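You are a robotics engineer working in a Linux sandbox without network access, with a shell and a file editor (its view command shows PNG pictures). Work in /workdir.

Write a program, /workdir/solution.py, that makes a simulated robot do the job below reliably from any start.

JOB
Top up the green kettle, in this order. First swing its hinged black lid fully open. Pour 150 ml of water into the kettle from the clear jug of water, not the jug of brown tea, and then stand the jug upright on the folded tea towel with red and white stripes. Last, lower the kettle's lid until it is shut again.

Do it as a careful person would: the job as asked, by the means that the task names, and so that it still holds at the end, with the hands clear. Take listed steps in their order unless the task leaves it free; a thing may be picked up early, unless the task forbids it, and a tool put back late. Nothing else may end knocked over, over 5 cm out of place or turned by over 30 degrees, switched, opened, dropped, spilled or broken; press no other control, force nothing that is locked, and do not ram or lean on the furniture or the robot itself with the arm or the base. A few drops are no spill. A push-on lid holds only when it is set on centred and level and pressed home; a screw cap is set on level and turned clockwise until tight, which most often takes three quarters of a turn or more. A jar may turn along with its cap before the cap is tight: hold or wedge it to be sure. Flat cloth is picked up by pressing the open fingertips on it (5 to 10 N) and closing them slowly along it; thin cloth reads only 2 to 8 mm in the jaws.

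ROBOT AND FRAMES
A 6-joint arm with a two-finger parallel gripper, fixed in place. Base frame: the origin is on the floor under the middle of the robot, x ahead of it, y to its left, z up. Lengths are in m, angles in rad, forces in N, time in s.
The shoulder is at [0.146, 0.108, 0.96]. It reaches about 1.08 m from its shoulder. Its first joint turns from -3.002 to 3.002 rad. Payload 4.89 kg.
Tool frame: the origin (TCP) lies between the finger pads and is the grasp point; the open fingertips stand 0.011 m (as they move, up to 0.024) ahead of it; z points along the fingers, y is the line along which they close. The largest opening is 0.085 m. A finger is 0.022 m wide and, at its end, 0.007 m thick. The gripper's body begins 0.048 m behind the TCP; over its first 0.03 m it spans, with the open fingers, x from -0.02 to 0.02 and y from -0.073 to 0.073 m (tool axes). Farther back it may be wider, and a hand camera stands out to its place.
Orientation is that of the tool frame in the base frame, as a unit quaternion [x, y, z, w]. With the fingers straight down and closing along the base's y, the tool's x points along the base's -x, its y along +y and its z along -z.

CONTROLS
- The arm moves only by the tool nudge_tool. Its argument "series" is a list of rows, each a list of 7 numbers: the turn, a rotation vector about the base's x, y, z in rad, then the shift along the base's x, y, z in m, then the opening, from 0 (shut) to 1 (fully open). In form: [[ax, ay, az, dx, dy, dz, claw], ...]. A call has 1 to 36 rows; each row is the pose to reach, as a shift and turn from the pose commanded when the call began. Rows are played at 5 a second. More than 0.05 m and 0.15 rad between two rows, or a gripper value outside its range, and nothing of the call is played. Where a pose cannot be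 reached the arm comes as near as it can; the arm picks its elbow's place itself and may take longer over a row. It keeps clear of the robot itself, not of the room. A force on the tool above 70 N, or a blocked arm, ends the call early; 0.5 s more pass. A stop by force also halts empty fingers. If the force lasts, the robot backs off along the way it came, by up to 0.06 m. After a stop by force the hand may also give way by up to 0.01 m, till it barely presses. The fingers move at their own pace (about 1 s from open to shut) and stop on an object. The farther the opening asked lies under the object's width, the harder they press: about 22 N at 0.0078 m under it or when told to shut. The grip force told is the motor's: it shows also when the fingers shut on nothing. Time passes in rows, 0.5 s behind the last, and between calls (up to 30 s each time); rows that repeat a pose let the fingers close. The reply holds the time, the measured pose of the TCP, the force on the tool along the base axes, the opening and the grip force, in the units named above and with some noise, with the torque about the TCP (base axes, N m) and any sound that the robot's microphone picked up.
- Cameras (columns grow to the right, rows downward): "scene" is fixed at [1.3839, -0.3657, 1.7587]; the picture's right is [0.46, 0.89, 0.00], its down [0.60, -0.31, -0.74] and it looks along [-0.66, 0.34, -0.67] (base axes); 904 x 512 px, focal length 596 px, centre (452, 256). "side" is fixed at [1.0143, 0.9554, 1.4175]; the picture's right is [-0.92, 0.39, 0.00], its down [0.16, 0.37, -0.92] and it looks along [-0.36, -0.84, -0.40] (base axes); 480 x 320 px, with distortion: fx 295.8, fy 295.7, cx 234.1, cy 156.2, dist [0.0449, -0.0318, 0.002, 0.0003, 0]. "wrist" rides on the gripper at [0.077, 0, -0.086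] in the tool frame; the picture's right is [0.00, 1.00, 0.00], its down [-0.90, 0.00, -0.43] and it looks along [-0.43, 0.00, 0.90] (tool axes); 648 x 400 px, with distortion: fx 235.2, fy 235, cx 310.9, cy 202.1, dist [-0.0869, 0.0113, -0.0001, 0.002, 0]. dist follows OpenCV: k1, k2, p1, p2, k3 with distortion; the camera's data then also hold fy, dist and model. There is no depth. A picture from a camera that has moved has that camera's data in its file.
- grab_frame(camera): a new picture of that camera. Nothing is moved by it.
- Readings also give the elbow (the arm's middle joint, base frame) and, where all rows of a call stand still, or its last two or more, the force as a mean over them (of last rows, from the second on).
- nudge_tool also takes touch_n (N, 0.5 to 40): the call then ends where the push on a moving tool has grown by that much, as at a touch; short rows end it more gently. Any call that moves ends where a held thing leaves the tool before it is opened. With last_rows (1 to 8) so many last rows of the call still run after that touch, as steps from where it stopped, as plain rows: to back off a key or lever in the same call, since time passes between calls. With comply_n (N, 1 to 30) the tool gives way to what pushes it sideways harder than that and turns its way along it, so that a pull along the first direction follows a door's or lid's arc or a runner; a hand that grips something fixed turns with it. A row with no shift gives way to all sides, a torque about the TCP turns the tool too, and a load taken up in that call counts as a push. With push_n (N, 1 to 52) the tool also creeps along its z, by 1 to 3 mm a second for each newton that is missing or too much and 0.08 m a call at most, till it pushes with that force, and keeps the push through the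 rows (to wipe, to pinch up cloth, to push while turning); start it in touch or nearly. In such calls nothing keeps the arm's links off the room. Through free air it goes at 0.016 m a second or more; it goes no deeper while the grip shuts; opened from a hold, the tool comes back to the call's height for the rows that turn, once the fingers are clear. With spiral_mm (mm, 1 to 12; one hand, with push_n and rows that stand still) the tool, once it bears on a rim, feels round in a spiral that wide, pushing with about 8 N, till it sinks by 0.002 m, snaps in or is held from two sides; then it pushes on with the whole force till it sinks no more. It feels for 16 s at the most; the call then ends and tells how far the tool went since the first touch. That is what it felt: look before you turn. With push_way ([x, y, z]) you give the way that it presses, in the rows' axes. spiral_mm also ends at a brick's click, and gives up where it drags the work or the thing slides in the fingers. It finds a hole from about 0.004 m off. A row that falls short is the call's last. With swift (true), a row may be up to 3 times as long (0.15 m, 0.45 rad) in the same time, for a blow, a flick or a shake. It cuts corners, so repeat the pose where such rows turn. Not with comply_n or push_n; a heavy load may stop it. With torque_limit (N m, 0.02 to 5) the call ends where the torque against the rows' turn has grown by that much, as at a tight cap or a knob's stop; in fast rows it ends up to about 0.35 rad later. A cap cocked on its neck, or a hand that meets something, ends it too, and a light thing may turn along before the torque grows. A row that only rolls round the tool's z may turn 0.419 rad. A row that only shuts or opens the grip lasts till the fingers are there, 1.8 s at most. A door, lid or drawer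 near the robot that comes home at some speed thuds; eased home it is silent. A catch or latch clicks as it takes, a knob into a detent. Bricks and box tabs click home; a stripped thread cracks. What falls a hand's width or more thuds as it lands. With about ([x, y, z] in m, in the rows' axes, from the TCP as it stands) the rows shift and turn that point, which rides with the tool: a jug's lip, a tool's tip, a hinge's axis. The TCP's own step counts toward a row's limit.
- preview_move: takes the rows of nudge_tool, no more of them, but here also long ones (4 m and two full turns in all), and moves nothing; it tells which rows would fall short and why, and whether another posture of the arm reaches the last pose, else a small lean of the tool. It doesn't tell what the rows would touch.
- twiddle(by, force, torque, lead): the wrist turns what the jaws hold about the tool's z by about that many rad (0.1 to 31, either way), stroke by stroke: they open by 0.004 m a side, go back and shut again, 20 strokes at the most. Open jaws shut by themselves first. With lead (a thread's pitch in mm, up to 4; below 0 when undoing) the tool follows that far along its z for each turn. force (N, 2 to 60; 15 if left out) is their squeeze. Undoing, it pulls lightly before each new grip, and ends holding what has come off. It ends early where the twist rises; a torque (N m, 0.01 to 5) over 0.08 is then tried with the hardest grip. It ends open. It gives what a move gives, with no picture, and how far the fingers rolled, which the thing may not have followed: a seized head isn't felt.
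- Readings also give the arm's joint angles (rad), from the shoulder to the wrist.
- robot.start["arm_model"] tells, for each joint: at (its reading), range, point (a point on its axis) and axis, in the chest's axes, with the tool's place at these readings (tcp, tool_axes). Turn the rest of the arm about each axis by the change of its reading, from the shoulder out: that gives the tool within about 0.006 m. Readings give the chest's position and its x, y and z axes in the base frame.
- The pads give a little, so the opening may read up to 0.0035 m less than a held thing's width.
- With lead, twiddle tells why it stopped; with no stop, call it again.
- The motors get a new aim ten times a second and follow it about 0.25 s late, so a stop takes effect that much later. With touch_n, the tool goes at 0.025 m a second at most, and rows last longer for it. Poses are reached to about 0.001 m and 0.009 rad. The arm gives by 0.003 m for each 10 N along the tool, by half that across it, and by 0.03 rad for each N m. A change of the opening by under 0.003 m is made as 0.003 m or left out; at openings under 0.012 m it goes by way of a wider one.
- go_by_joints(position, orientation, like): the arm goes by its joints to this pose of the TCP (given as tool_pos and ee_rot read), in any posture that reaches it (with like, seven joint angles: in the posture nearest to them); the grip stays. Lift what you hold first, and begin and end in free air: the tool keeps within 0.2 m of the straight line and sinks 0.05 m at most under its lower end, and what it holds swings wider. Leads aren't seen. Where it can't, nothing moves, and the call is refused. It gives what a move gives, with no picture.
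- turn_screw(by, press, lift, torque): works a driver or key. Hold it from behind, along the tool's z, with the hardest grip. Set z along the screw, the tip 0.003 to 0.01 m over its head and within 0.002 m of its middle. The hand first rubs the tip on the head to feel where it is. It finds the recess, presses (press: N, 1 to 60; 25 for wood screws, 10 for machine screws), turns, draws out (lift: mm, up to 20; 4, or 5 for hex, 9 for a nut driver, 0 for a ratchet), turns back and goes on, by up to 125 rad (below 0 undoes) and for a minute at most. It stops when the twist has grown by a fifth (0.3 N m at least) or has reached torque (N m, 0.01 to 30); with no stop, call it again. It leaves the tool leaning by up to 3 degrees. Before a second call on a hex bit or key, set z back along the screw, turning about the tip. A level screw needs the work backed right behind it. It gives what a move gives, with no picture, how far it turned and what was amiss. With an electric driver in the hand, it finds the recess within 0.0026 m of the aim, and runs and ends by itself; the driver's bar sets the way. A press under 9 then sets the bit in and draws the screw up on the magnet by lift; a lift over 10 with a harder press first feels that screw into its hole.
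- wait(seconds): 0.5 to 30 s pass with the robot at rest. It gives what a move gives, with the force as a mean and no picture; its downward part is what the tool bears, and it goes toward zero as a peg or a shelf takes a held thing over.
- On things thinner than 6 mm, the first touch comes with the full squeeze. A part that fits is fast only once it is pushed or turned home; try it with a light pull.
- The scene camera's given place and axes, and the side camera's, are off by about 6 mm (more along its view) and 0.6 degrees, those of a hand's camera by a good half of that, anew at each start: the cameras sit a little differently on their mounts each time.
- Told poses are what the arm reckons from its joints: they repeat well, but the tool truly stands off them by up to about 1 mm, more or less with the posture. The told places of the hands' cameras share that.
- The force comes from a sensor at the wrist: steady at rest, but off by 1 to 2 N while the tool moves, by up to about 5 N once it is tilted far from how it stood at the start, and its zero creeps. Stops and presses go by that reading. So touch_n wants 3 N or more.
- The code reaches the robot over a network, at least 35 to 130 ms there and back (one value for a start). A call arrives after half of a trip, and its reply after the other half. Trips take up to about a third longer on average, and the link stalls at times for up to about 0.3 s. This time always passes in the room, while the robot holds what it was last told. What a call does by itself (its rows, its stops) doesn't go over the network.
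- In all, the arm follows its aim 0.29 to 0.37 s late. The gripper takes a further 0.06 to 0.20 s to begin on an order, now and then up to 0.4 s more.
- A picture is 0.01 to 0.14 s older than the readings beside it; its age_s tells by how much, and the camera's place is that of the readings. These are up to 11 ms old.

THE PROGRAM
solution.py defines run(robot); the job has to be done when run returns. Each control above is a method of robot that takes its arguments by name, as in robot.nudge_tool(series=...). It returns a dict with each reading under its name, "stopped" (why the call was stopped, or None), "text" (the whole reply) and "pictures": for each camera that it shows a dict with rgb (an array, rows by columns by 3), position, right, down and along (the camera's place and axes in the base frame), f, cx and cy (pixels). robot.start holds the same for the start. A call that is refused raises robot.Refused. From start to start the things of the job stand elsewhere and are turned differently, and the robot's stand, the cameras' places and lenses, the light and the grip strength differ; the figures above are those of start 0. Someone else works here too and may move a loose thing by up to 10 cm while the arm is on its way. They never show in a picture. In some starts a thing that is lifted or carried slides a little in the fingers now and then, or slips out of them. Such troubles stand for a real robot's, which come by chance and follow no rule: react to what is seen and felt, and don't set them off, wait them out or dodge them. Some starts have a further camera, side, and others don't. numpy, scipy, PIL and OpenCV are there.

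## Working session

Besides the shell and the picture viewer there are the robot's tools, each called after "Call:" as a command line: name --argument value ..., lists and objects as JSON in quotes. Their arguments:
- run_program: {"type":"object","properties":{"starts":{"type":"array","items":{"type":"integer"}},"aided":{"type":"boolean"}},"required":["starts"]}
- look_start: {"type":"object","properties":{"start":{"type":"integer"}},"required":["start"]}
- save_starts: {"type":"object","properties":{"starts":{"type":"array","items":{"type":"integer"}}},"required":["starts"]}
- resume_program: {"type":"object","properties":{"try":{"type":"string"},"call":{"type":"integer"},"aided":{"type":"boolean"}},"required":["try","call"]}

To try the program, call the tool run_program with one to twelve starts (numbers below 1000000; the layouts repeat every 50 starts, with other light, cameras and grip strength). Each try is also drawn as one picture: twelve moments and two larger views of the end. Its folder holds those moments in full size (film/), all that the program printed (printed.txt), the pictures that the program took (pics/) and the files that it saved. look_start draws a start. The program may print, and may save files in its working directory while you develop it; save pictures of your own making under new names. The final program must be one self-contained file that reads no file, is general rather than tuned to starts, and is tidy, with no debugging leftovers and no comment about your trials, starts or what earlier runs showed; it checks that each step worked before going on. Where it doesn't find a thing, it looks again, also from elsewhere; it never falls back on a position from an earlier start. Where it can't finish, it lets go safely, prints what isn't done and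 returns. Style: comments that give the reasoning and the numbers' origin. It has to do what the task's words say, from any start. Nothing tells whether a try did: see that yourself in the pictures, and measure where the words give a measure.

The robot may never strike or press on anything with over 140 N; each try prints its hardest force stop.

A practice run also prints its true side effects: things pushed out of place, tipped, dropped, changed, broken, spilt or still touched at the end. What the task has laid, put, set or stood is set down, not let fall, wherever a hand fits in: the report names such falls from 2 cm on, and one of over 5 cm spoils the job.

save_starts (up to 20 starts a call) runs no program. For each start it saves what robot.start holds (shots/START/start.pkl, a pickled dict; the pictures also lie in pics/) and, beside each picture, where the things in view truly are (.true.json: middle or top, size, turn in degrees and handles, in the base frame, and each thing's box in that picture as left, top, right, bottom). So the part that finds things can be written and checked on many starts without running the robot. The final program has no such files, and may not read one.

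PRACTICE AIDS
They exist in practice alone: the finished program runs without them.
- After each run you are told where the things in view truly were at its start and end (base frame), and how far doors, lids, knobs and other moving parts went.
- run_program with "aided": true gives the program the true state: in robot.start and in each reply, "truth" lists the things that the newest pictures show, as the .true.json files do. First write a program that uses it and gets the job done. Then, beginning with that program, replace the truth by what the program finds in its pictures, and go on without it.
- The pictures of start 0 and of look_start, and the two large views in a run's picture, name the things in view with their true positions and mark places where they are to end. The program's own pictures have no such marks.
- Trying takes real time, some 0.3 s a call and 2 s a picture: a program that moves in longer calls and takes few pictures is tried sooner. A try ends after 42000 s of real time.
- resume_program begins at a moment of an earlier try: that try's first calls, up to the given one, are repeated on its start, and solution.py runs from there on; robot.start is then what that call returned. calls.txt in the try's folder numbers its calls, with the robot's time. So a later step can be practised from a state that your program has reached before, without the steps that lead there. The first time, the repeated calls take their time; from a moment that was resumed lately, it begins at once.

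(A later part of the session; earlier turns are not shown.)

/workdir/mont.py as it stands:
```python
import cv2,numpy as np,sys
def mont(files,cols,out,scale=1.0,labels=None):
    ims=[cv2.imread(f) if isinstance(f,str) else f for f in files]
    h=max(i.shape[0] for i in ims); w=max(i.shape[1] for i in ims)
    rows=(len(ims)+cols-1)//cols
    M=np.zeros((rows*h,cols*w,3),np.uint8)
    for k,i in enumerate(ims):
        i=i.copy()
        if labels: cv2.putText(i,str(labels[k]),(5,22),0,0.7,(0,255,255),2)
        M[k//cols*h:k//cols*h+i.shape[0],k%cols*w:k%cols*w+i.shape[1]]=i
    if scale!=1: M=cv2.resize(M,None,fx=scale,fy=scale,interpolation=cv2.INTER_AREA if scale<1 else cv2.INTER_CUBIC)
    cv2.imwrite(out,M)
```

View /workdir/v/a.png

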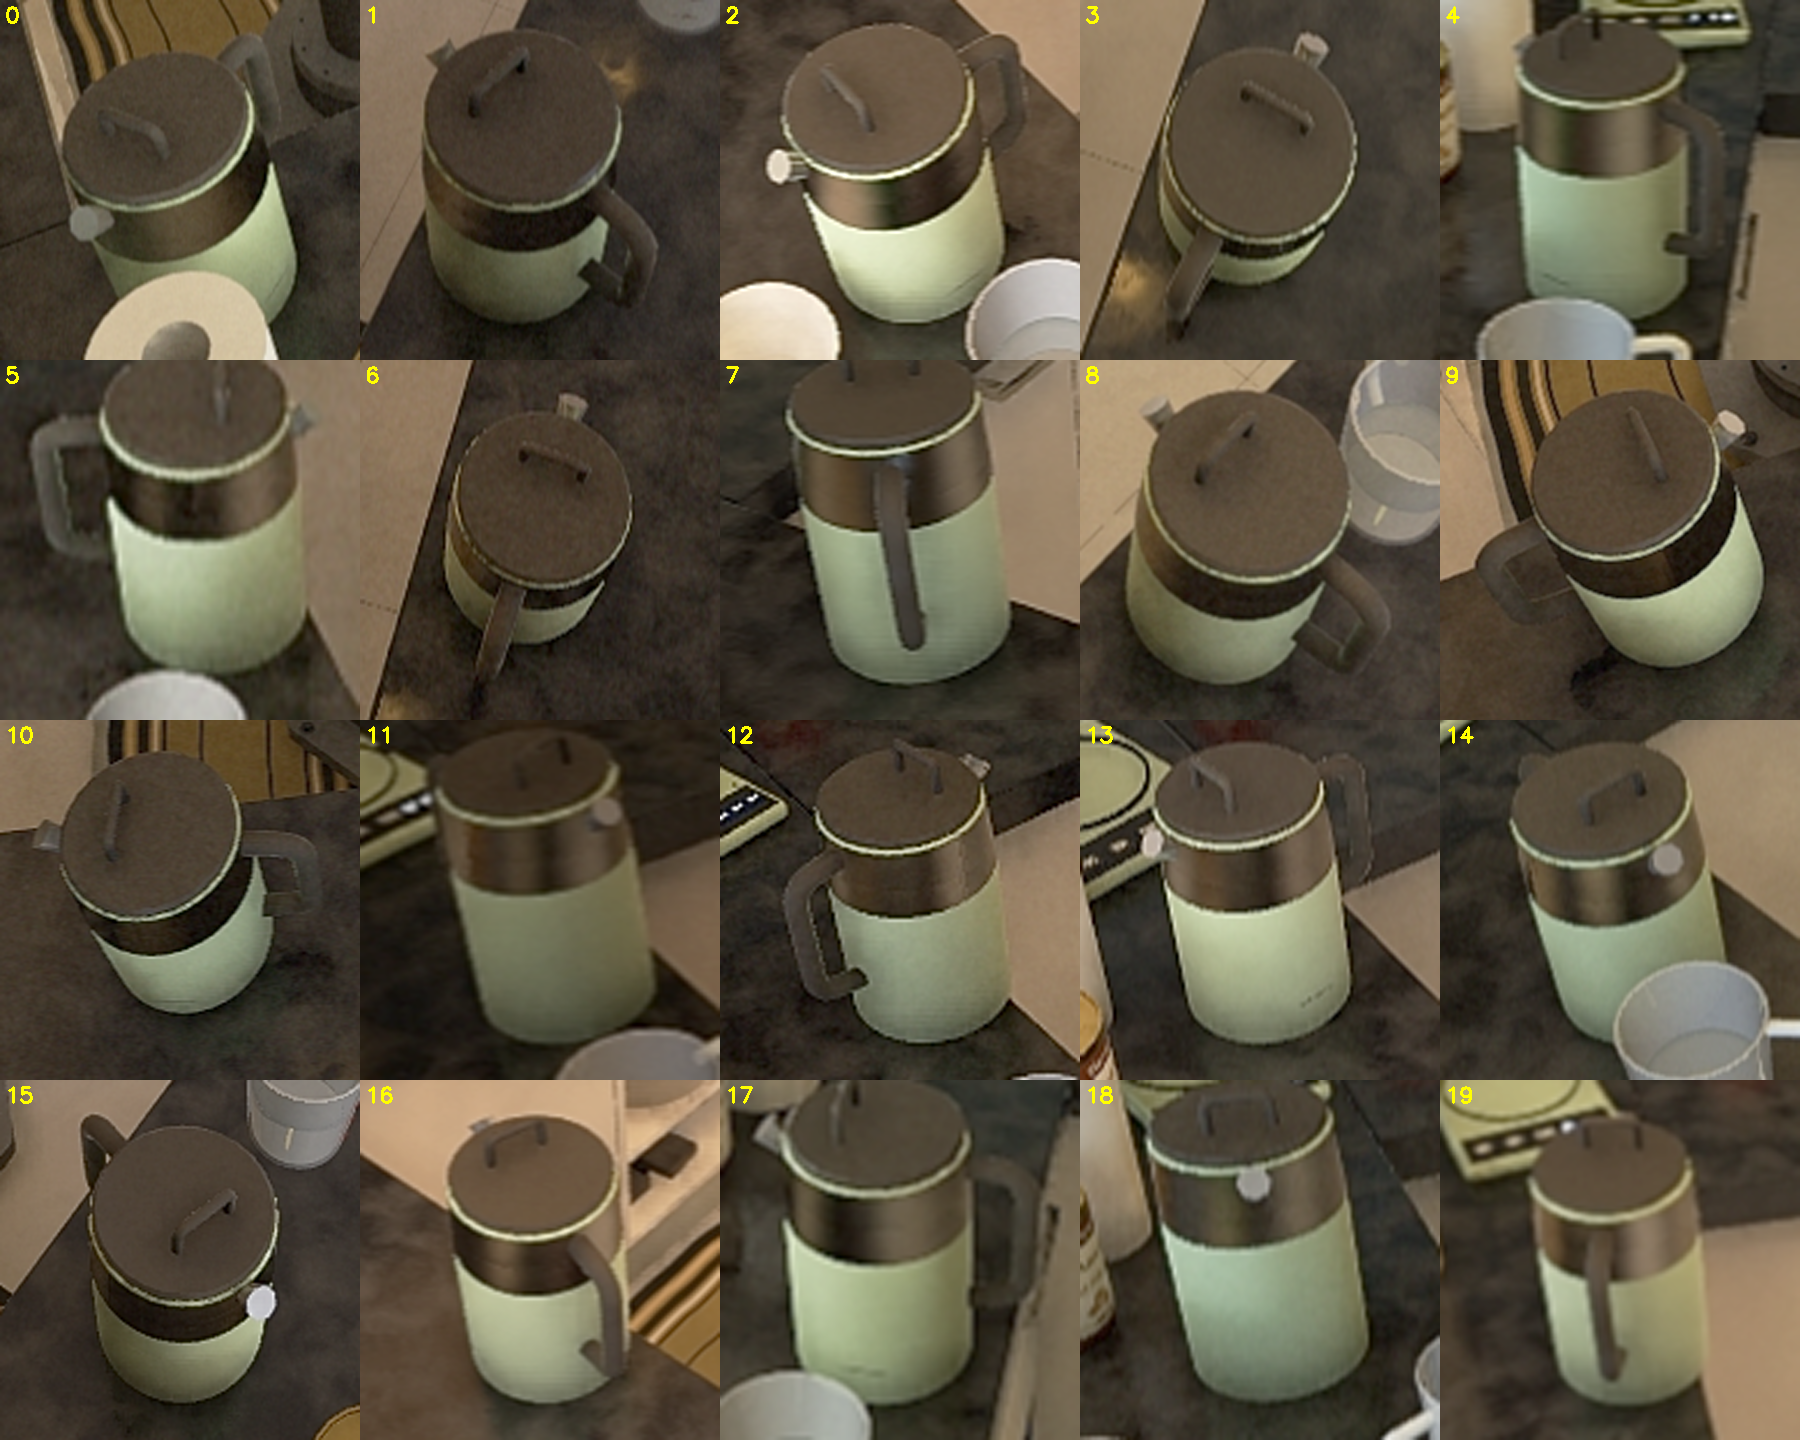

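View /workdir/v/b.png

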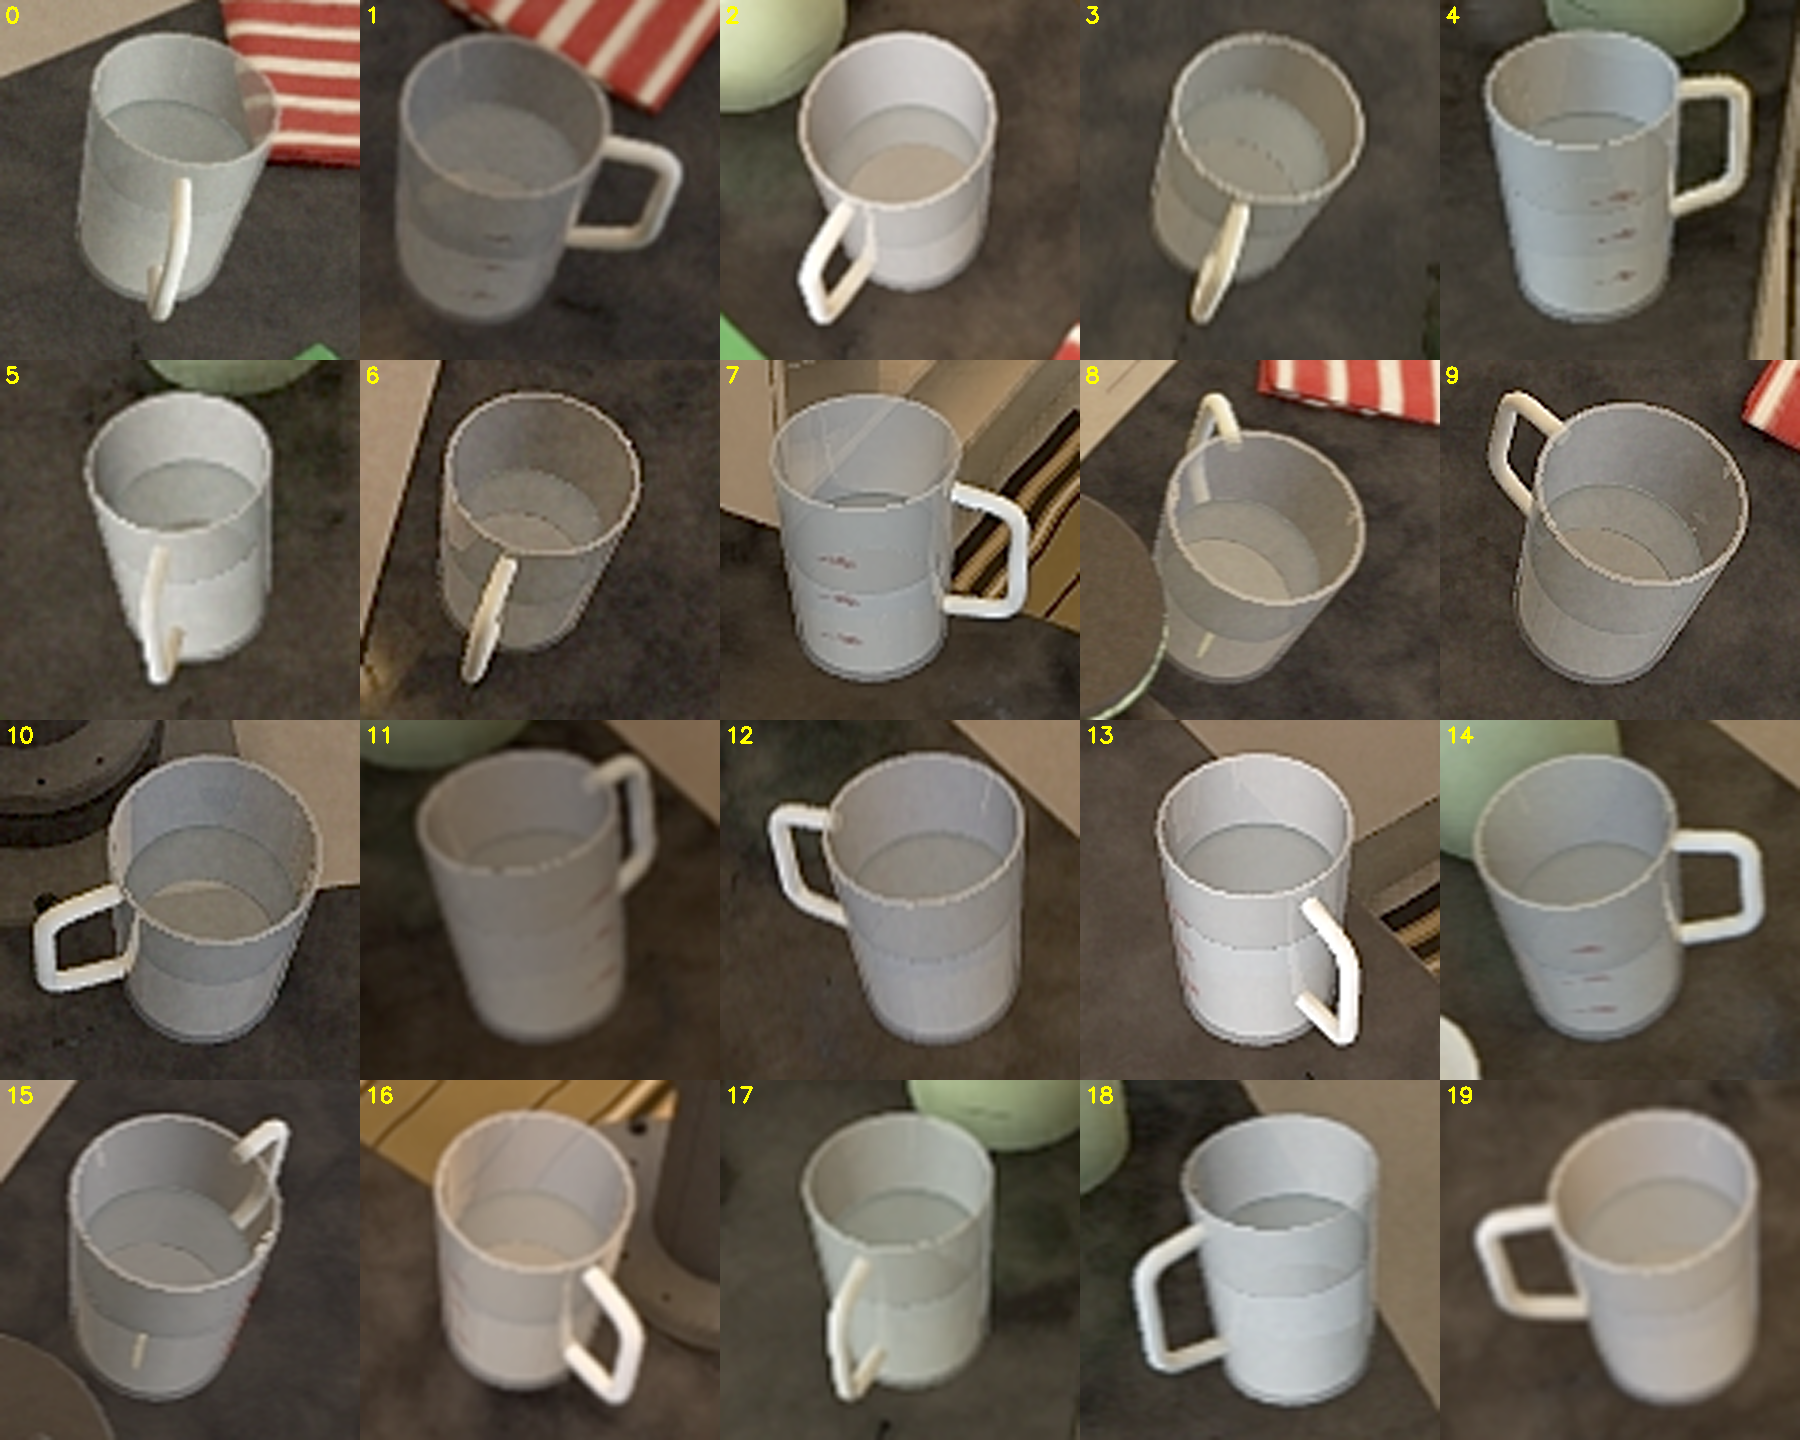

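```bash
cd /workdir; mkdir -p dev; cat > dev/base.py <<'E'
import numpy as np, cv2, pickle, time
from scipy.spatial.transform import Rotation as Rot
UP=np.array([0,0,1.])
def unit(v): v=np.asarray(v,float); return v/np.linalg.norm(v)
def rot(axis,a): return Rot.from_rotvec(unit(axis)*a).as_matrix()
def hd(a): return np.array([np.cos(a),np.sin(a),0.])
def frame(z,y):
    z=unit(z); y=unit(y-np.dot(y,z)*z); return np.column_stack([np.cross(y,z),y,z])
DOWN=frame([0,0,-1],np.array([0,1.,0]))
def ik(p,R):
    z=R[:,2]; W=p-0.242*z-np.array([0.06,0,0.96])
    q0=np.arctan2(W[1],W[0])-np.arcsin(0.134/np.hypot(W[0],W[1]))
    r=hd(q0); n=hd(q0+np.pi/2); q5=np.arccos(z@n); a=unit(np.cross(z,n))
    P=W-0.1*a; u,v=P@r,P[2]; D=np.hypot(u,v)
    c=(D*D-0.425**2-0.392**2)/(2*0.425*0.392)
    if c>1: return None
    q3=np.arccos(c); q1=np.arctan2(u,v)-np.arctan2(0.392*np.sin(q3),0.425+0.392*c)
    pt=np.arctan2(-a[2],a@r); q4=q1+q3-pt
    q6=np.arctan2(R[:,0]@np.cross(z,-a),-R[:,0]@a)
    return np.array([q0,q1,q3,q4,q5,q6])
def fk(q):
    q0,q1,q3,q4,q5,q6=q; r=hd(q0); n=hd(q0+np.pi/2); pt=q1+q3-q4
    a=np.cos(pt)*r-np.sin(pt)*UP
    z=np.cos(q5)*n+np.sin(q5)*np.cross(n,a)
    x=-a*np.cos(q6)-np.cross(z,a)*np.sin(q6)
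    W=np.array([0.06,0,0.96])+r*(0.425*np.sin(q1)+0.392*np.sin(q1+q3))+UP*(0.425*np.cos(q1)+0.392*np.cos(q1+q3))+0.134*n+0.1*a
    return W+0.242*z,np.column_stack([x,np.cross(z,x),z])
class Arm:
    def __init__(s,robot):
        s.r=robot; s.last=robot.start; s.sync(); s.claw=min(1,s.last['grip_width']/0.085); s.truth={}; s.note(robot.start); s.n=0; s.log=[]
    def note(s,rep):
        for t in rep.get('truth',[]) or []: s.truth[t['name']]=t
    def meas(s): return np.array(s.last['tool_pos']),Rot.from_quat(s.last['ee_rot']).as_matrix()
    def sync(s): s.p,s.R=s.meas()
    def play(s,poses,**kw):
        for i in range(0,len(poses),36):
            ch=poses[i:i+36]
            rows=[[*map(float,Rot.from_matrix(P[1]@s.R.T).as_rotvec()),*map(float,P[0]-s.p),float(P[2] if len(P)>2 else s.claw)] for P in ch]
            s.last=s.r.nudge_tool(series=rows,**kw); s.note(s.last); s.claw=rows[-1][6]
            if s.last['stopped']:
                print('STOP',s.last['stopped']); s.sync(); return False
            s.p,s.R=ch[-1][0],ch[-1][1]
        return True
    def line(s,p,R=None,v=0.04,w=0.12,**kw):
        R=s.R if R is None else R; p=np.array(p,float)
        rv=Rot.from_matrix(R@s.R.T).as_rotvec()
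        n=max(1,int(np.ceil(max(np.linalg.norm(p-s.p)/v,np.linalg.norm(rv)/w))))
        return s.play([(s.p+(p-s.p)*t,Rot.from_rotvec(rv*t).as_matrix()@s.R) for t in np.arange(1,n+1)/n],**kw)
    def go(s,p,R,v=0.04,w=0.12):
        a,b=ik(s.p,s.R),ik(np.array(p,float),R)
        if b is None or abs(b[5])>3.03: print('unreachable',p,b); return False
        n=1
        while True:
            P=[fk(a+(b-a)*t) for t in np.arange(0,n+1)/n]
            if all(np.linalg.norm(x[0]-y[0])<v and Rot.from_matrix(x[1]@y[1].T).magnitude()<w for x,y in zip(P,P[1:])): break
            n+=1+n//8
        return s.play(P[1:])
    def grip(s,w): return s.play([(s.p,s.R,w/0.085)])
    def pic(s,cam,tag=''):
        rep=s.r.grab_frame(camera=cam); s.note(rep); s.n+=1
        pickle.dump(rep,open(f'f{s.n:02d}_{cam}_{tag}.pkl','wb')); return rep['pictures'][cam]
    def show(s,tag=''):
        L=s.last; p,R=s.meas()
        print(tag,'t',L['time'],'err',np.round((p-s.p)*1000,1),np.round(Rot.from_matrix(R@s.R.T).as_rotvec(),4),'F',L['contact_force'],'T',L['ft_torque'],'w',L['grip_width'],L['finger_force'])
    def wait(s,t): s.last=s.r.wait(seconds=t); return s.last
CAMP=np.array([0.077,0,-0.086]); CAMR=np.column_stack([[0,1,0],unit([-0.9021,0,-0.4315]),unit([-0.4315,0,0.9021])])
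def look_pose(eye,target,right):
    al=unit(np.array(target)-eye); ri=unit(right-np.dot(right,al)*al)
    C=np.column_stack([ri,np.cross(al,ri),al]); R=C@CAMR.T
    return np.array(eye)-R@CAMP,R
E
cat > dev/e1.py <<'E'
def run(robot):
    A=Arm(robot); print(robot.start.keys()); print(robot.start['truth'])
    T=A.truth
    K=np.array(T['kettle lid']['centre']); J=np.array(T['water jug']['centre']); jy=np.radians(T['water jug']['yaw']); J=J-0.0235*hd(jy)
    Y=np.array([0,1.,0])
    for i in range(4): A.wait(2); A.show('w')
    print(A.last['text'])
    A.go(*look_pose(np.array([0.62,0.05,1.45]),[0.75,0.05,0.87],Y)); print(A.last['text'],A.last.keys(),list(A.last.get('pictures',{}))); A.pic('wrist','over')
    print(ik(A.p,A.R),A.last['joint angles'])
    A.go(*look_pose(K+[-0.03,0,0.22],K+[0.02,0,0],Y)); A.pic('wrist','ktop');A.pic('scene','ktop');A.pic('side','ktop')
    A.go(*look_pose(K+[-0.03,0,0.17],K+[0.02,0,0],Y)); A.pic('wrist','ktop2')
    A.go(*look_pose(K+[-0.15,0,0.15],K,Y)); A.pic('wrist','kobl')
    A.go(*look_pose(np.array([0.55,0,1.35]),[0.7,0,0.87],Y))
    A.go(*look_pose(J+[-0.03,0,0.25],J+[0.02,0,0],Y)); A.pic('wrist','jtop')
    A.go(*look_pose(J+[-0.16,0,0.2],J+[0.02,0,0],Y)); A.pic('wrist','jobl')
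    A.go(*look_pose(np.array([0.55,0,1.35]),[0.7,0,0.87],Y))
    Y2=-rot(UP,0.3)@Y
    e=J+0.25*hd(jy+np.pi/2+0.3)
    A.go(*look_pose(e+[0,0,0.4],J,np.cross(J-e,UP)))
    e=J+0.2*hd(jy+np.pi/2+0.3)
    A.go(*look_pose(e+[0,0,0.17],J-[0,0,0.1],np.cross(J-e,UP))); A.pic('wrist','jside');A.pic('scene','jside');A.pic('side','jside')
    A.grip(0.0);A.show('shut'); A.pic('wrist','shut');A.pic('scene','shut');A.pic('side','shut')
    for i in range(12): A.wait(5); A.show('w')
E
cat dev/base.py dev/e1.py > solution.py
python3 -c "
import sys; sys.path.insert(0,'dev')
from base import *
p,R=fk([-0.67178, -0.18884, 1.1945, 1.00601, 1.5708, -0.67108]);print(p,R.round(3),ik(p,R))
q=[0.3,0.4,1.0,2.0,0.7,-2];print(ik(*fk(q)))
"
```

```text
[ 0.41840843 -0.11379263  1.34540777] [[-1.     0.001  0.   ]
 [ 0.001  1.    -0.   ]
 [-0.    -0.    -1.   ]] [-0.67178 -0.18884  1.1945   1.00601  1.5708  -0.67108]
[ 0.3  0.4  1.   2.   0.7 -2. ]
```

Call:
run_program --starts '[1]' --aided true

```text
start 1: the program ran to its end; ended at 100 s after 40 calls; force stops 0; side effects: none; picture: runs/002_start1/film.png
truly, at the start (base frame, m): kettle lid middle [0.675, -0.239, 1.071], turned to -0.0 degrees (shut 0.0, open 95.0); water jug middle [0.745, 0.03, 0.935], turned 13.0 degrees; kettle middle [0.7, -0.248, 0.967], turned -21.0 degrees; folded tea towel middle [0.734, 0.257, 0.878], turned -14.0 degrees
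truly, at the end (base frame, m): kettle lid middle [0.675, -0.239, 1.071], turned to -0.0 degrees (shut 0.0, open 95.0); water jug middle [0.745, 0.03, 0.935], turned 13.0 degrees; kettle middle [0.7, -0.248, 0.967], turned -21.0 degrees; folded tea towel middle [0.734, 0.257, 0.878], turned -14.0 degrees; food box lid middle [0.96, 0.09, 0.938], turned -84.0 degrees; food box middle [0.96, 0.09, 0.903], turned -84.0 degrees
truly, parts that move: kettle lid turns from 0 (shut) to 95 (open) degrees: -0 at the start, -0 to -0 on the way, -0 at the end; kettle forty five degree key slides from 0 (shut) to 3 (open) mm: -0 at the start, -0 to -0 on the way, -0 at the end; kettle eighty five degree key slides from 0 (shut) to 3 (open) mm: -0 at the start, -0 to -0 on the way, -0 at the end; kettle hundred degree key slides from 0 (shut) to 3 (open) mm: -0 at the start, -0 to -0 on the way, -0 at the end
0.1]
mean force: [-0.01, 0.09, 0.02]
ft_torque: [-0.02, -0.03, 0.0]
grip_width: 0.0853
finger_force: 0.0
joint angles: [-0.443, -0.314, 0.0, 1.318, 1.005, 1.571, -0.443]
elbow: [-0.056, 0.0632, 1.3639]
chest position: [0.0, 0.0001, 0.96]
chest axes: [[1.0, 0.0, 0.0], [0.0, 1.0, 0.0], [0.0, 0.0, 1.0]]
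unreachable [0.67580464 0.05       1.34895129] None
time: 10.4
tool_pos: [0.388, -0.007, 1.3328]
ee_rot: [0.0, 1.0, 0.0, 0.001]
contact_force: [-0.2, 0.2, 0.1]
mean force: [-0.01, 0.09, 0.02]
ft_torque: [-0.02, -0.03, 0.0]
grip_width: 0.0853
finger_force: 0.0
joint angles: [-0.443, -0.314, 0.0, 1.318, 1.005, 1.571, -0.443]
elbow: [-0.056, 0.0632, 1.3639]
chest position: [0.0, 0.0001, 0.96]
chest axes: [[1.0, 0.0, 0.0], [0.0, 1.0, 0.0], [0.0, 0.0, 1.0]] dict_keys(['stopped', 'text', 'time', 'tool_pos', 'ee_rot', 'contact_force', 'mean force', 'ft_torque', 'grip_width', 'finger_force', 'joint angles', 'elbow', 'chest position', 'chest axes', 'truth', 'pictures']) []
[-0.44277909 -0.31513183  1.31891919  1.00559448  1.56993942 -0.44277831] [-0.443, -0.314, 0.0, 1.318, 1.005, 1.571, -0.443]
shut t 33.0 err [ -1.4  41.  141.5] [0.0424 0.0268 0.0002] F [2.2, -0.5, 2.7] T [0.28, 0.3, -0.2] w 0.0 22.7
w t 38.9 err [ -1.4  41.  141.5] [0.0424 0.0268 0.0002] F [2.2, -0.6, 3.0] T [0.31, 0.31, -0.19] w 0.0 22.6
w t 44.5 err [ -1.4  41.  141.5] [0.0424 0.0268 0.0002] F [2.1, -0.5, 2.9] T [0.3, 0.3, -0.19] w 0.0 22.4
w t 50.0 err [ -1.4  41.  141.5] [0.0424 0.0268 0.0002] F [2.1, -0.7, 2.8] T [0.3, 0.29, -0.18] w 0.0 22.5
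w t 55.6 err [ -1.4  41.  141.5] [0.0424 0.0268 0.0002] F [2.2, -0.8, 3.1] T [0.34, 0.32, -0.18] w 0.0 22.2
w t 61.2 err [ -1.4  41.  141.5] [0.0424 0.0268 0.0002] F [2.2, -0.6, 2.8] T [0.28, 0.3, -0.19] w 0.0 22.4
w t 66.8 err [ -1.4  41.  141.5] [0.0424 0.0268 0.0002] F [2.2, -0.7, 2.6] T [0.28, 0.29, -0.19] w 0.0 22.5
w t 72.3 err [ -1.4  41.  141.5] [0.0424 0.0268 0.0002] F [2.3, -0.8, 2.6] T [0.28, 0.29, -0.19] w 0.0 22.7
w t 77.9 err [ -1.4  41.  141.5] [0.0424 0.0268 0.0002] F [2.0, -0.5, 2.8] T [0.28, 0.29, -0.18] w 0.0 22.3
w t 83.5 err [ -1.4  41.  141.5] [0.0424 0.0268 0.0002] F [2.3, -0.5, 2.7] T [0.27, 0.3, -0.21] w 0.0 22.5
w t 89.1 err [ -1.4  41.  141.5] [0.0424 0.0268 0.0002] F [2.1, -0.7, 2.8] T [0.29, 0.3, -0.18] w 0.0 23.0
w t 94.7 err [ -1.4  41.  141.5] [0.0424 0.0268 0.0002] F [2.1, -0.5, 2.7] T [0.27, 0.28, -0.17] w 0.0 22.5
w t 100.2 err [ -1.4  41.  141.5] [0.0424 0.0268 0.0002] F [1.9, -0.6, 2.8] T [0.28, 0.28, -0.17] w 0.0 22.6
```

```bash
cd /workdir/runs/002_start1; ls . pics; cat calls.txt | head -30 | cut -c1-200; head -8 printed.txt | cut -c1-600
```

```text
.:
calls.txt
f01_wrist_over.pkl
f02_wrist_ktop.pkl
f03_scene_ktop.pkl
f04_side_ktop.pkl
f05_wrist_ktop2.pkl
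f06_wrist_kobl.pkl
f07_wrist_jtop.pkl
f08_wrist_jobl.pkl
f09_wrist_jside.pkl
f10_scene_jside.pkl
f11_side_jside.pkl
f12_wrist_shut.pkl
f13_scene_shut.pkl
f14_side_shut.pkl
film
film.png
pics
printed.txt
solution.py

pics:
000_scene.json
000_scene.png
000_side.json
000_side.png
000_wrist.json
000_wrist.png
007_wrist.json
007_wrist.png
009_wrist.json
009_wrist.png
010_scene.json
010_scene.png
011_side.json
011_side.png
013_wrist.json
013_wrist.png
015_wrist.json
015_wrist.png
019_wrist.json
019_wrist.png
021_wrist.json
021_wrist.png
027_wrist.json
027_wrist.png
028_scene.json
028_scene.png
029_side.json
029_side.png
031_wrist.json
031_wrist.png
032_scene.json
032_scene.png
033_side.json
033_side.png
1 2.6 s wait
2 5.1 s wait
3 7.8 s wait
4 10.4 s wait
5 10.5 s grab_frame
6 13.6 s nudge_tool
7 13.6 s grab_frame
8 13.7 s grab_frame
9 13.8 s grab_frame
10 14.9 s nudge_tool
11 14.9 s grab_frame
12 16.6 s nudge_tool
13 16.7 s grab_frame
14 18.8 s nudge_tool
15 20.6 s nudge_tool
16 20.7 s grab_frame
17 22.4 s nudge_tool
18 22.5 s grab_frame
19 24.4 s nudge_tool
20 29.4 s nudge_tool
21 30.7 s nudge_tool
22 30.8 s grab_frame
23 30.9 s grab_frame
24 31.0 s grab_frame
25 33.0 s nudge_tool
26 33.1 s grab_frame
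27 33.2 s grab_frame
28 33.3 s grab_frame
29 38.9 s wait
30 44.5 s wait
dict_keys(['stopped', 'text', 'time', 'tool_pos', 'ee_rot', 'contact_force', 'ft_torque', 'grip_width', 'finger_force', 'joint angles', 'elbow', 'chest position', 'chest axes', 'truth', 'pictures', 'arm_model'])
[{'name': 'kettle lid', 'centre': [0.675, -0.239, 1.071], 'handles': [[0.657, -0.232, 1.098]], 'moves': 'turns', 'axis': [0.36, 0.93, 0.0], 'pivot': [0.734, -0.261, 1.07], 'now': -0.0, 'shut_open': [0.0, 95.0]}, {'name': 'water jug', 'centre': [0.745, 0.03, 0.935], 'size': [0.146, 0.099, 0.13], 'yaw': 13.0, 'tilt': 0, 'foot_top_z': [0.87, 1.0]}, {'name': 'kettle', 'centre': [0.7, -0.248, 0.967], 'size': [0.184, 0.132, 0.195], 'yaw': -21.0, 'tilt': 0, 'foot_top_z': [0.87, 1.065]}, {'name': 'folded tea towel', 'centre': [0.734, 0.257, 0.878], 'size': [0.158, 0.164, 0.017], 'yaw': -14.0, 'tilt': 
w t 2.6 err [0. 0. 0.] [0. 0. 0.] F [-0.1, 0.1, -0.2] T [0.0, -0.01, -0.01] w 0.0853 0.0
w t 5.1 err [0. 0. 0.] [0. 0. 0.] F [-0.1, 0.0, -0.1] T [0.01, -0.01, 0.0] w 0.0853 0.1
w t 7.8 err [0. 0. 0.] [0. 0. 0.] F [0.1, 0.1, -0.1] T [-0.01, 0.01, 0.0] w 0.0853 0.1
w t 10.4 err [0. 0. 0.] [0. 0. 0.] F [-0.2, 0.2, 0.1] T [-0.02, -0.03, 0.0] w 0.0853 0.0
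time: 10.4
tool_pos: [0.388, -0.007, 1.3328]
```

View /workdir/runs/002_start1/film.png

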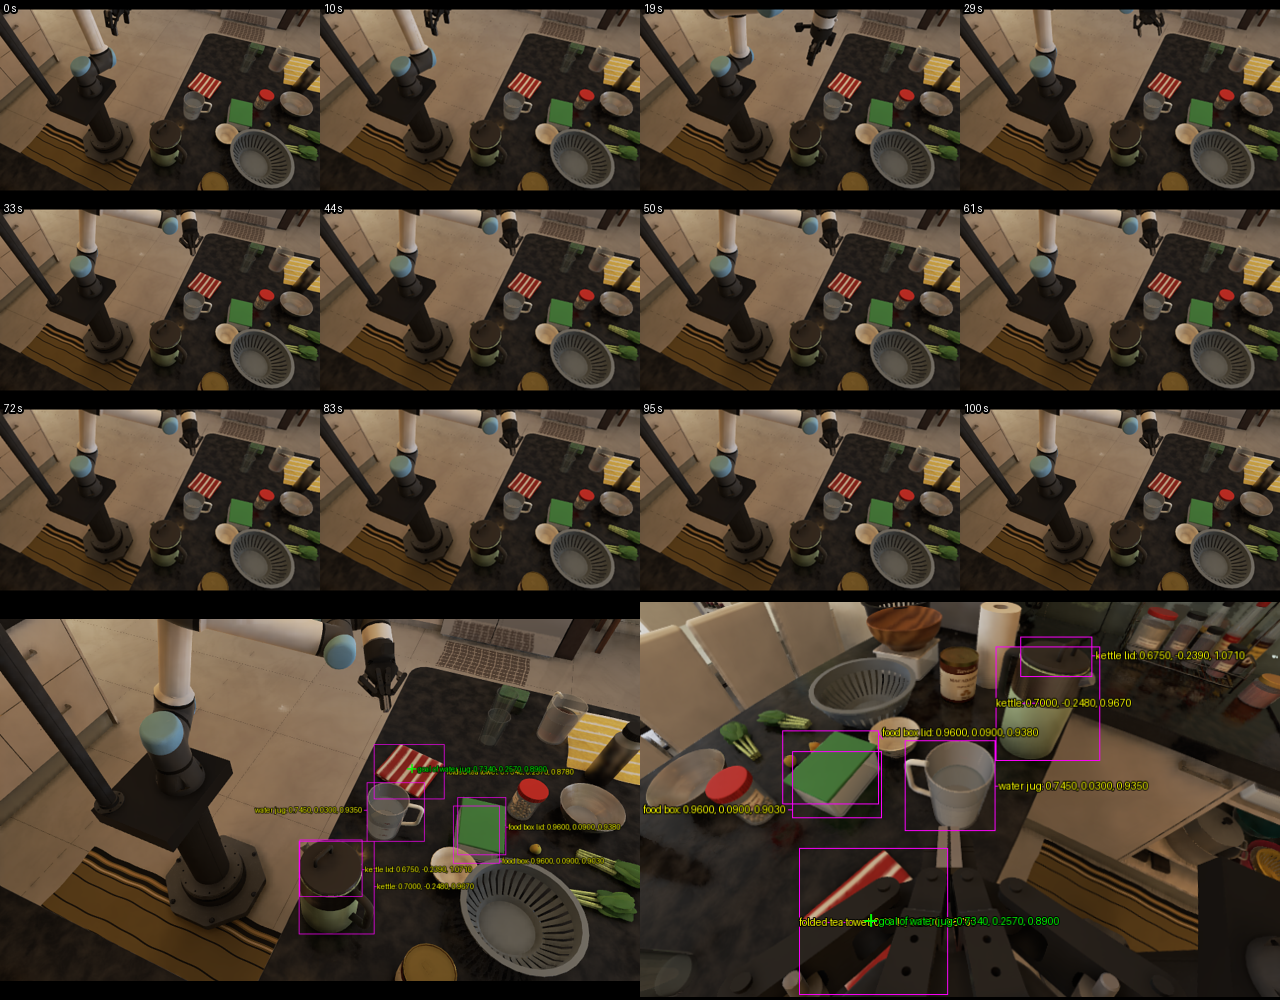

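```bash
cd /workdir; python3 -c "
import sys,glob; sys.path.insert(0,'dev')
from base import *
from mont import *
for f in sorted(glob.glob('runs/002_start1/f*wrist*.pkl')):
    d=pickle.load(open(f,'rb')); print(f[-16:],d['tool_pos'],d['joint angles'],d['pictures']['wrist']['position'])
print(d['text'])
J=np.array([0.745, 0.03, 0.935]); jy=np.radians(13); J=J-0.0235*hd(jy)
e=J+0.25*hd(jy+np.pi/2+0.3);P=look_pose(e+[0,0,0.4],J,np.cross(J-e,UP));print(P[0],ik(*P))
e=J+0.2*hd(jy+np.pi/2+0.3);P=look_pose(e+[0,0,0.17],J-[0,0,0.1],np.cross(J-e,UP));print(P[0],ik(*P))
g=lambda f:(255*(cv2.imread(f)/255.)**0.7).astype(np.uint8)
mont([g(f'runs/002_start1/pics/{i:03d}_wrist.png') for i in (9,13,15,19,21,27)],2,'v/a.png',1.4)
"
```

```text
Traceback (most recent call last):
  File "<string>", line 6, in <module>
    d=pickle.load(open(f,'rb')); print(f[-16:],d['tool_pos'],d['joint angles'],d['pictures']['wrist']['position'])
                                               ~^^^^^^^^^^^^
KeyError: 'tool_pos'
```

View /workdir/v/a.png

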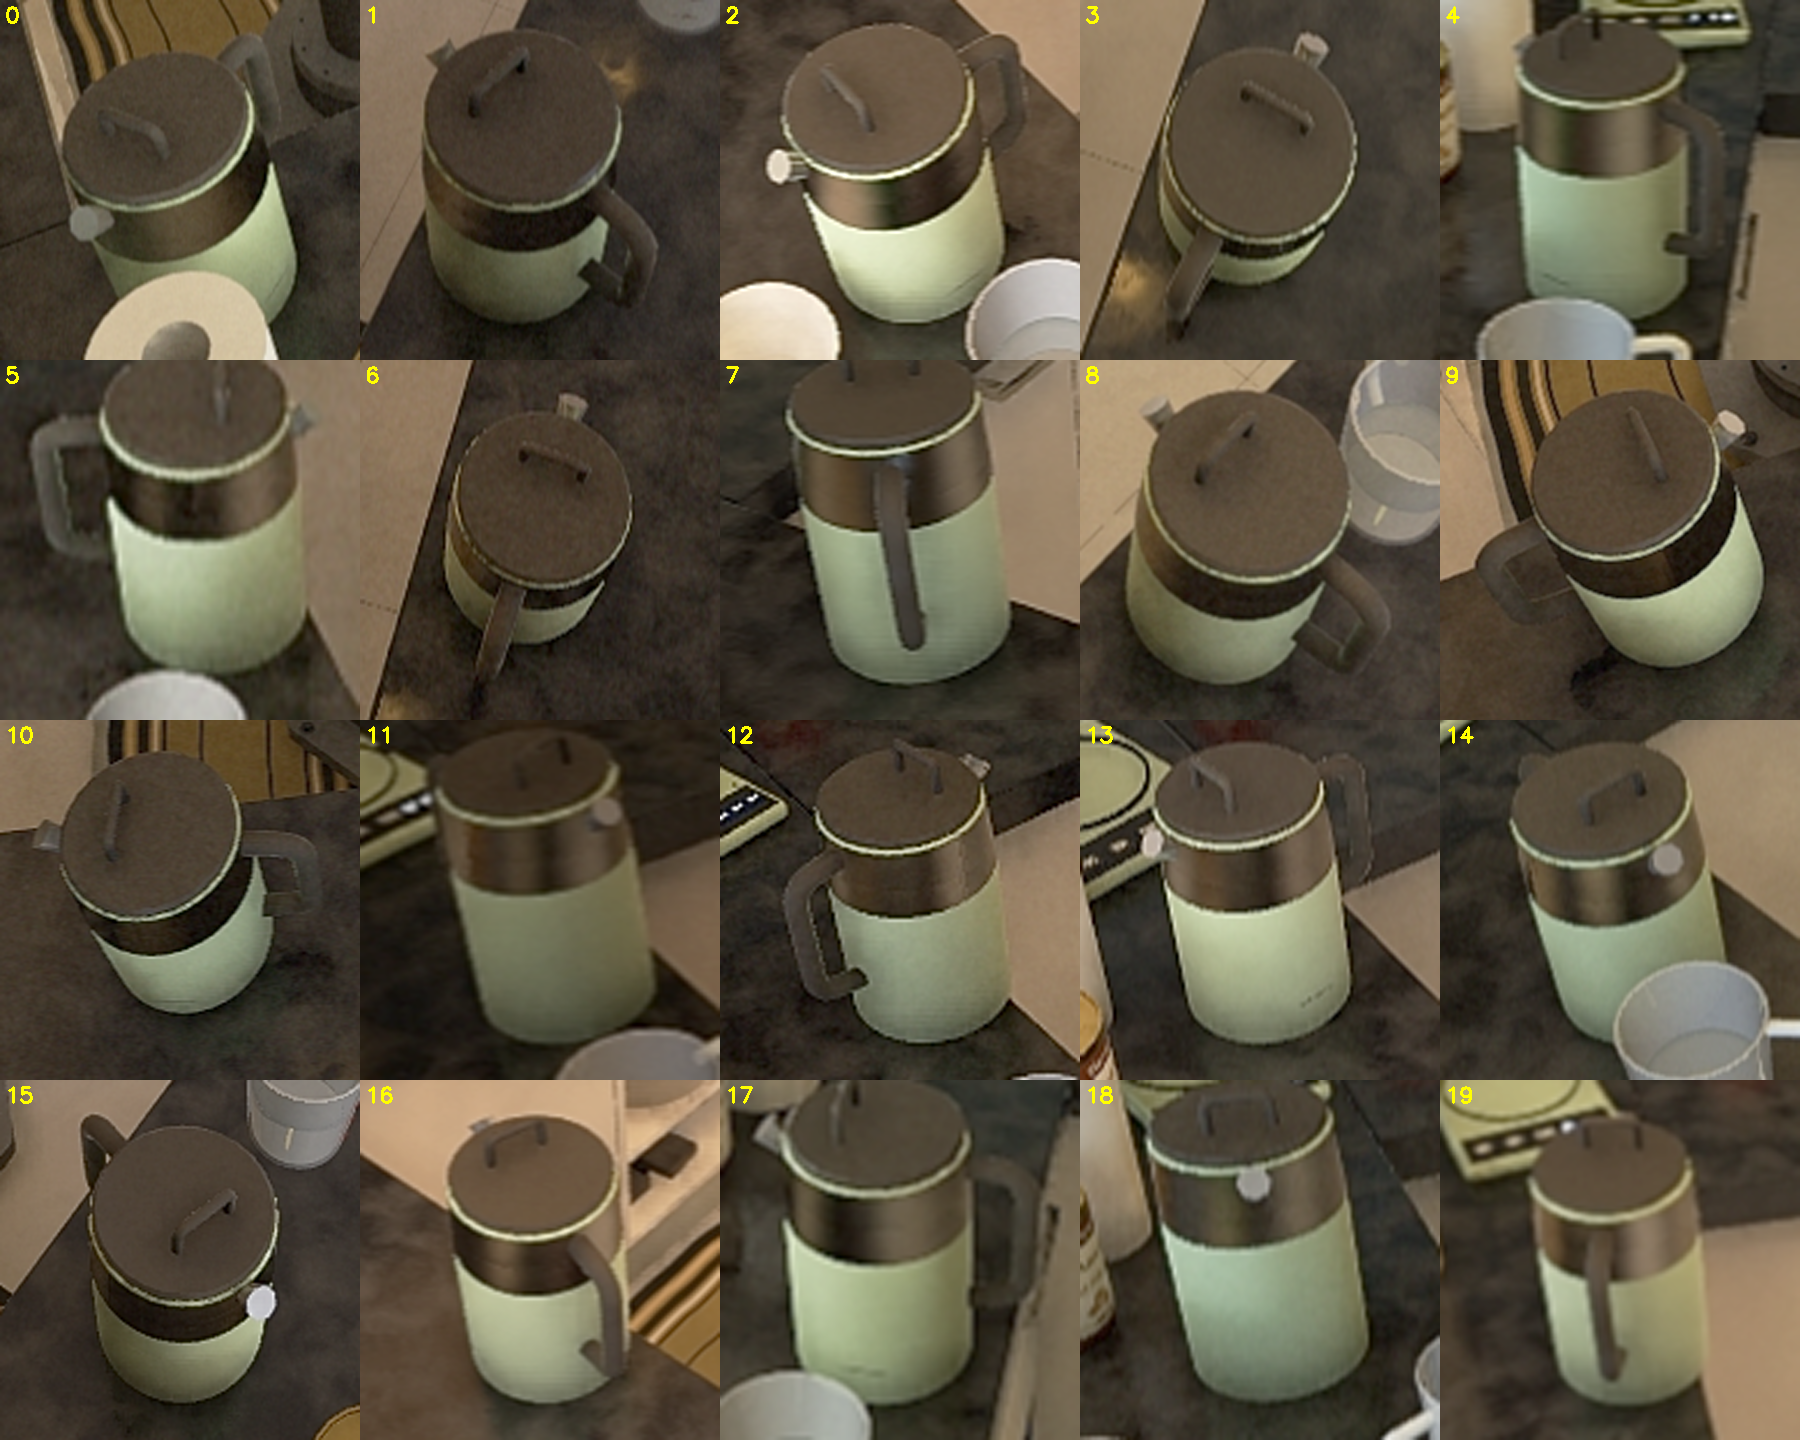

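```bash
cd /workdir; rm v/a.png; python3 -c "
import sys,glob; sys.path.insert(0,'dev')
from base import *
from mont import *
for f in sorted(glob.glob('runs/002_start1/f*wrist*.pkl')):
    d=pickle.load(open(f,'rb')); print(f[-16:],d['pictures']['wrist']['position'])
print(d['text'],d.keys())
J=np.array([0.745, 0.03, 0.935]); jy=np.radians(13); J=J-0.0235*hd(jy)
e=J+0.25*hd(jy+np.pi/2+0.3);P=look_pose(e+[0,0,0.4],J,np.cross(J-e,UP));print(P[0],ik(*P))
e=J+0.2*hd(jy+np.pi/2+0.3);P=look_pose(e+[0,0,0.17],J-[0,0,0.1],np.cross(J-e,UP));print(e,P[0],ik(*P))
g=lambda f:(255*(cv2.imread(f)/255.)**0.7).astype(np.uint8)
mont([g(f'runs/002_start1/pics/{i:03d}_wrist.png') for i in (9,13,15,19,21,27)],2,'v/a.png',1.2)
"
```

```text
1_wrist_over.pkl [ 0.3116 -0.0073  1.4187]
2_wrist_ktop.pkl [ 0.6457 -0.2395  1.29  ]
_wrist_ktop2.pkl [ 0.6457 -0.2393  1.2407]
6_wrist_kobl.pkl [ 0.5255 -0.2387  1.2211]
7_wrist_jtop.pkl [0.6931 0.0244 1.185 ]
8_wrist_jobl.pkl [0.5623 0.0242 1.1357]
_wrist_jside.pkl [0.6235 0.2341 1.2475]
2_wrist_shut.pkl [0.6234 0.2341 1.2476]
taken dict_keys(['stopped', 'text', 'taken', 'truth', 'pictures'])
[0.61212521 0.21375871 1.22388842] [ 0.48806747  0.2113394   1.43087175  1.70322461  2.57437115 -1.64310246]
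[0.6215323  0.19758839 0.935     ] [0.64162522 0.16304969 0.99670248] [ 0.40317837  0.43698268  1.85145473  2.5173355   2.64026652 -1.83047128]
```

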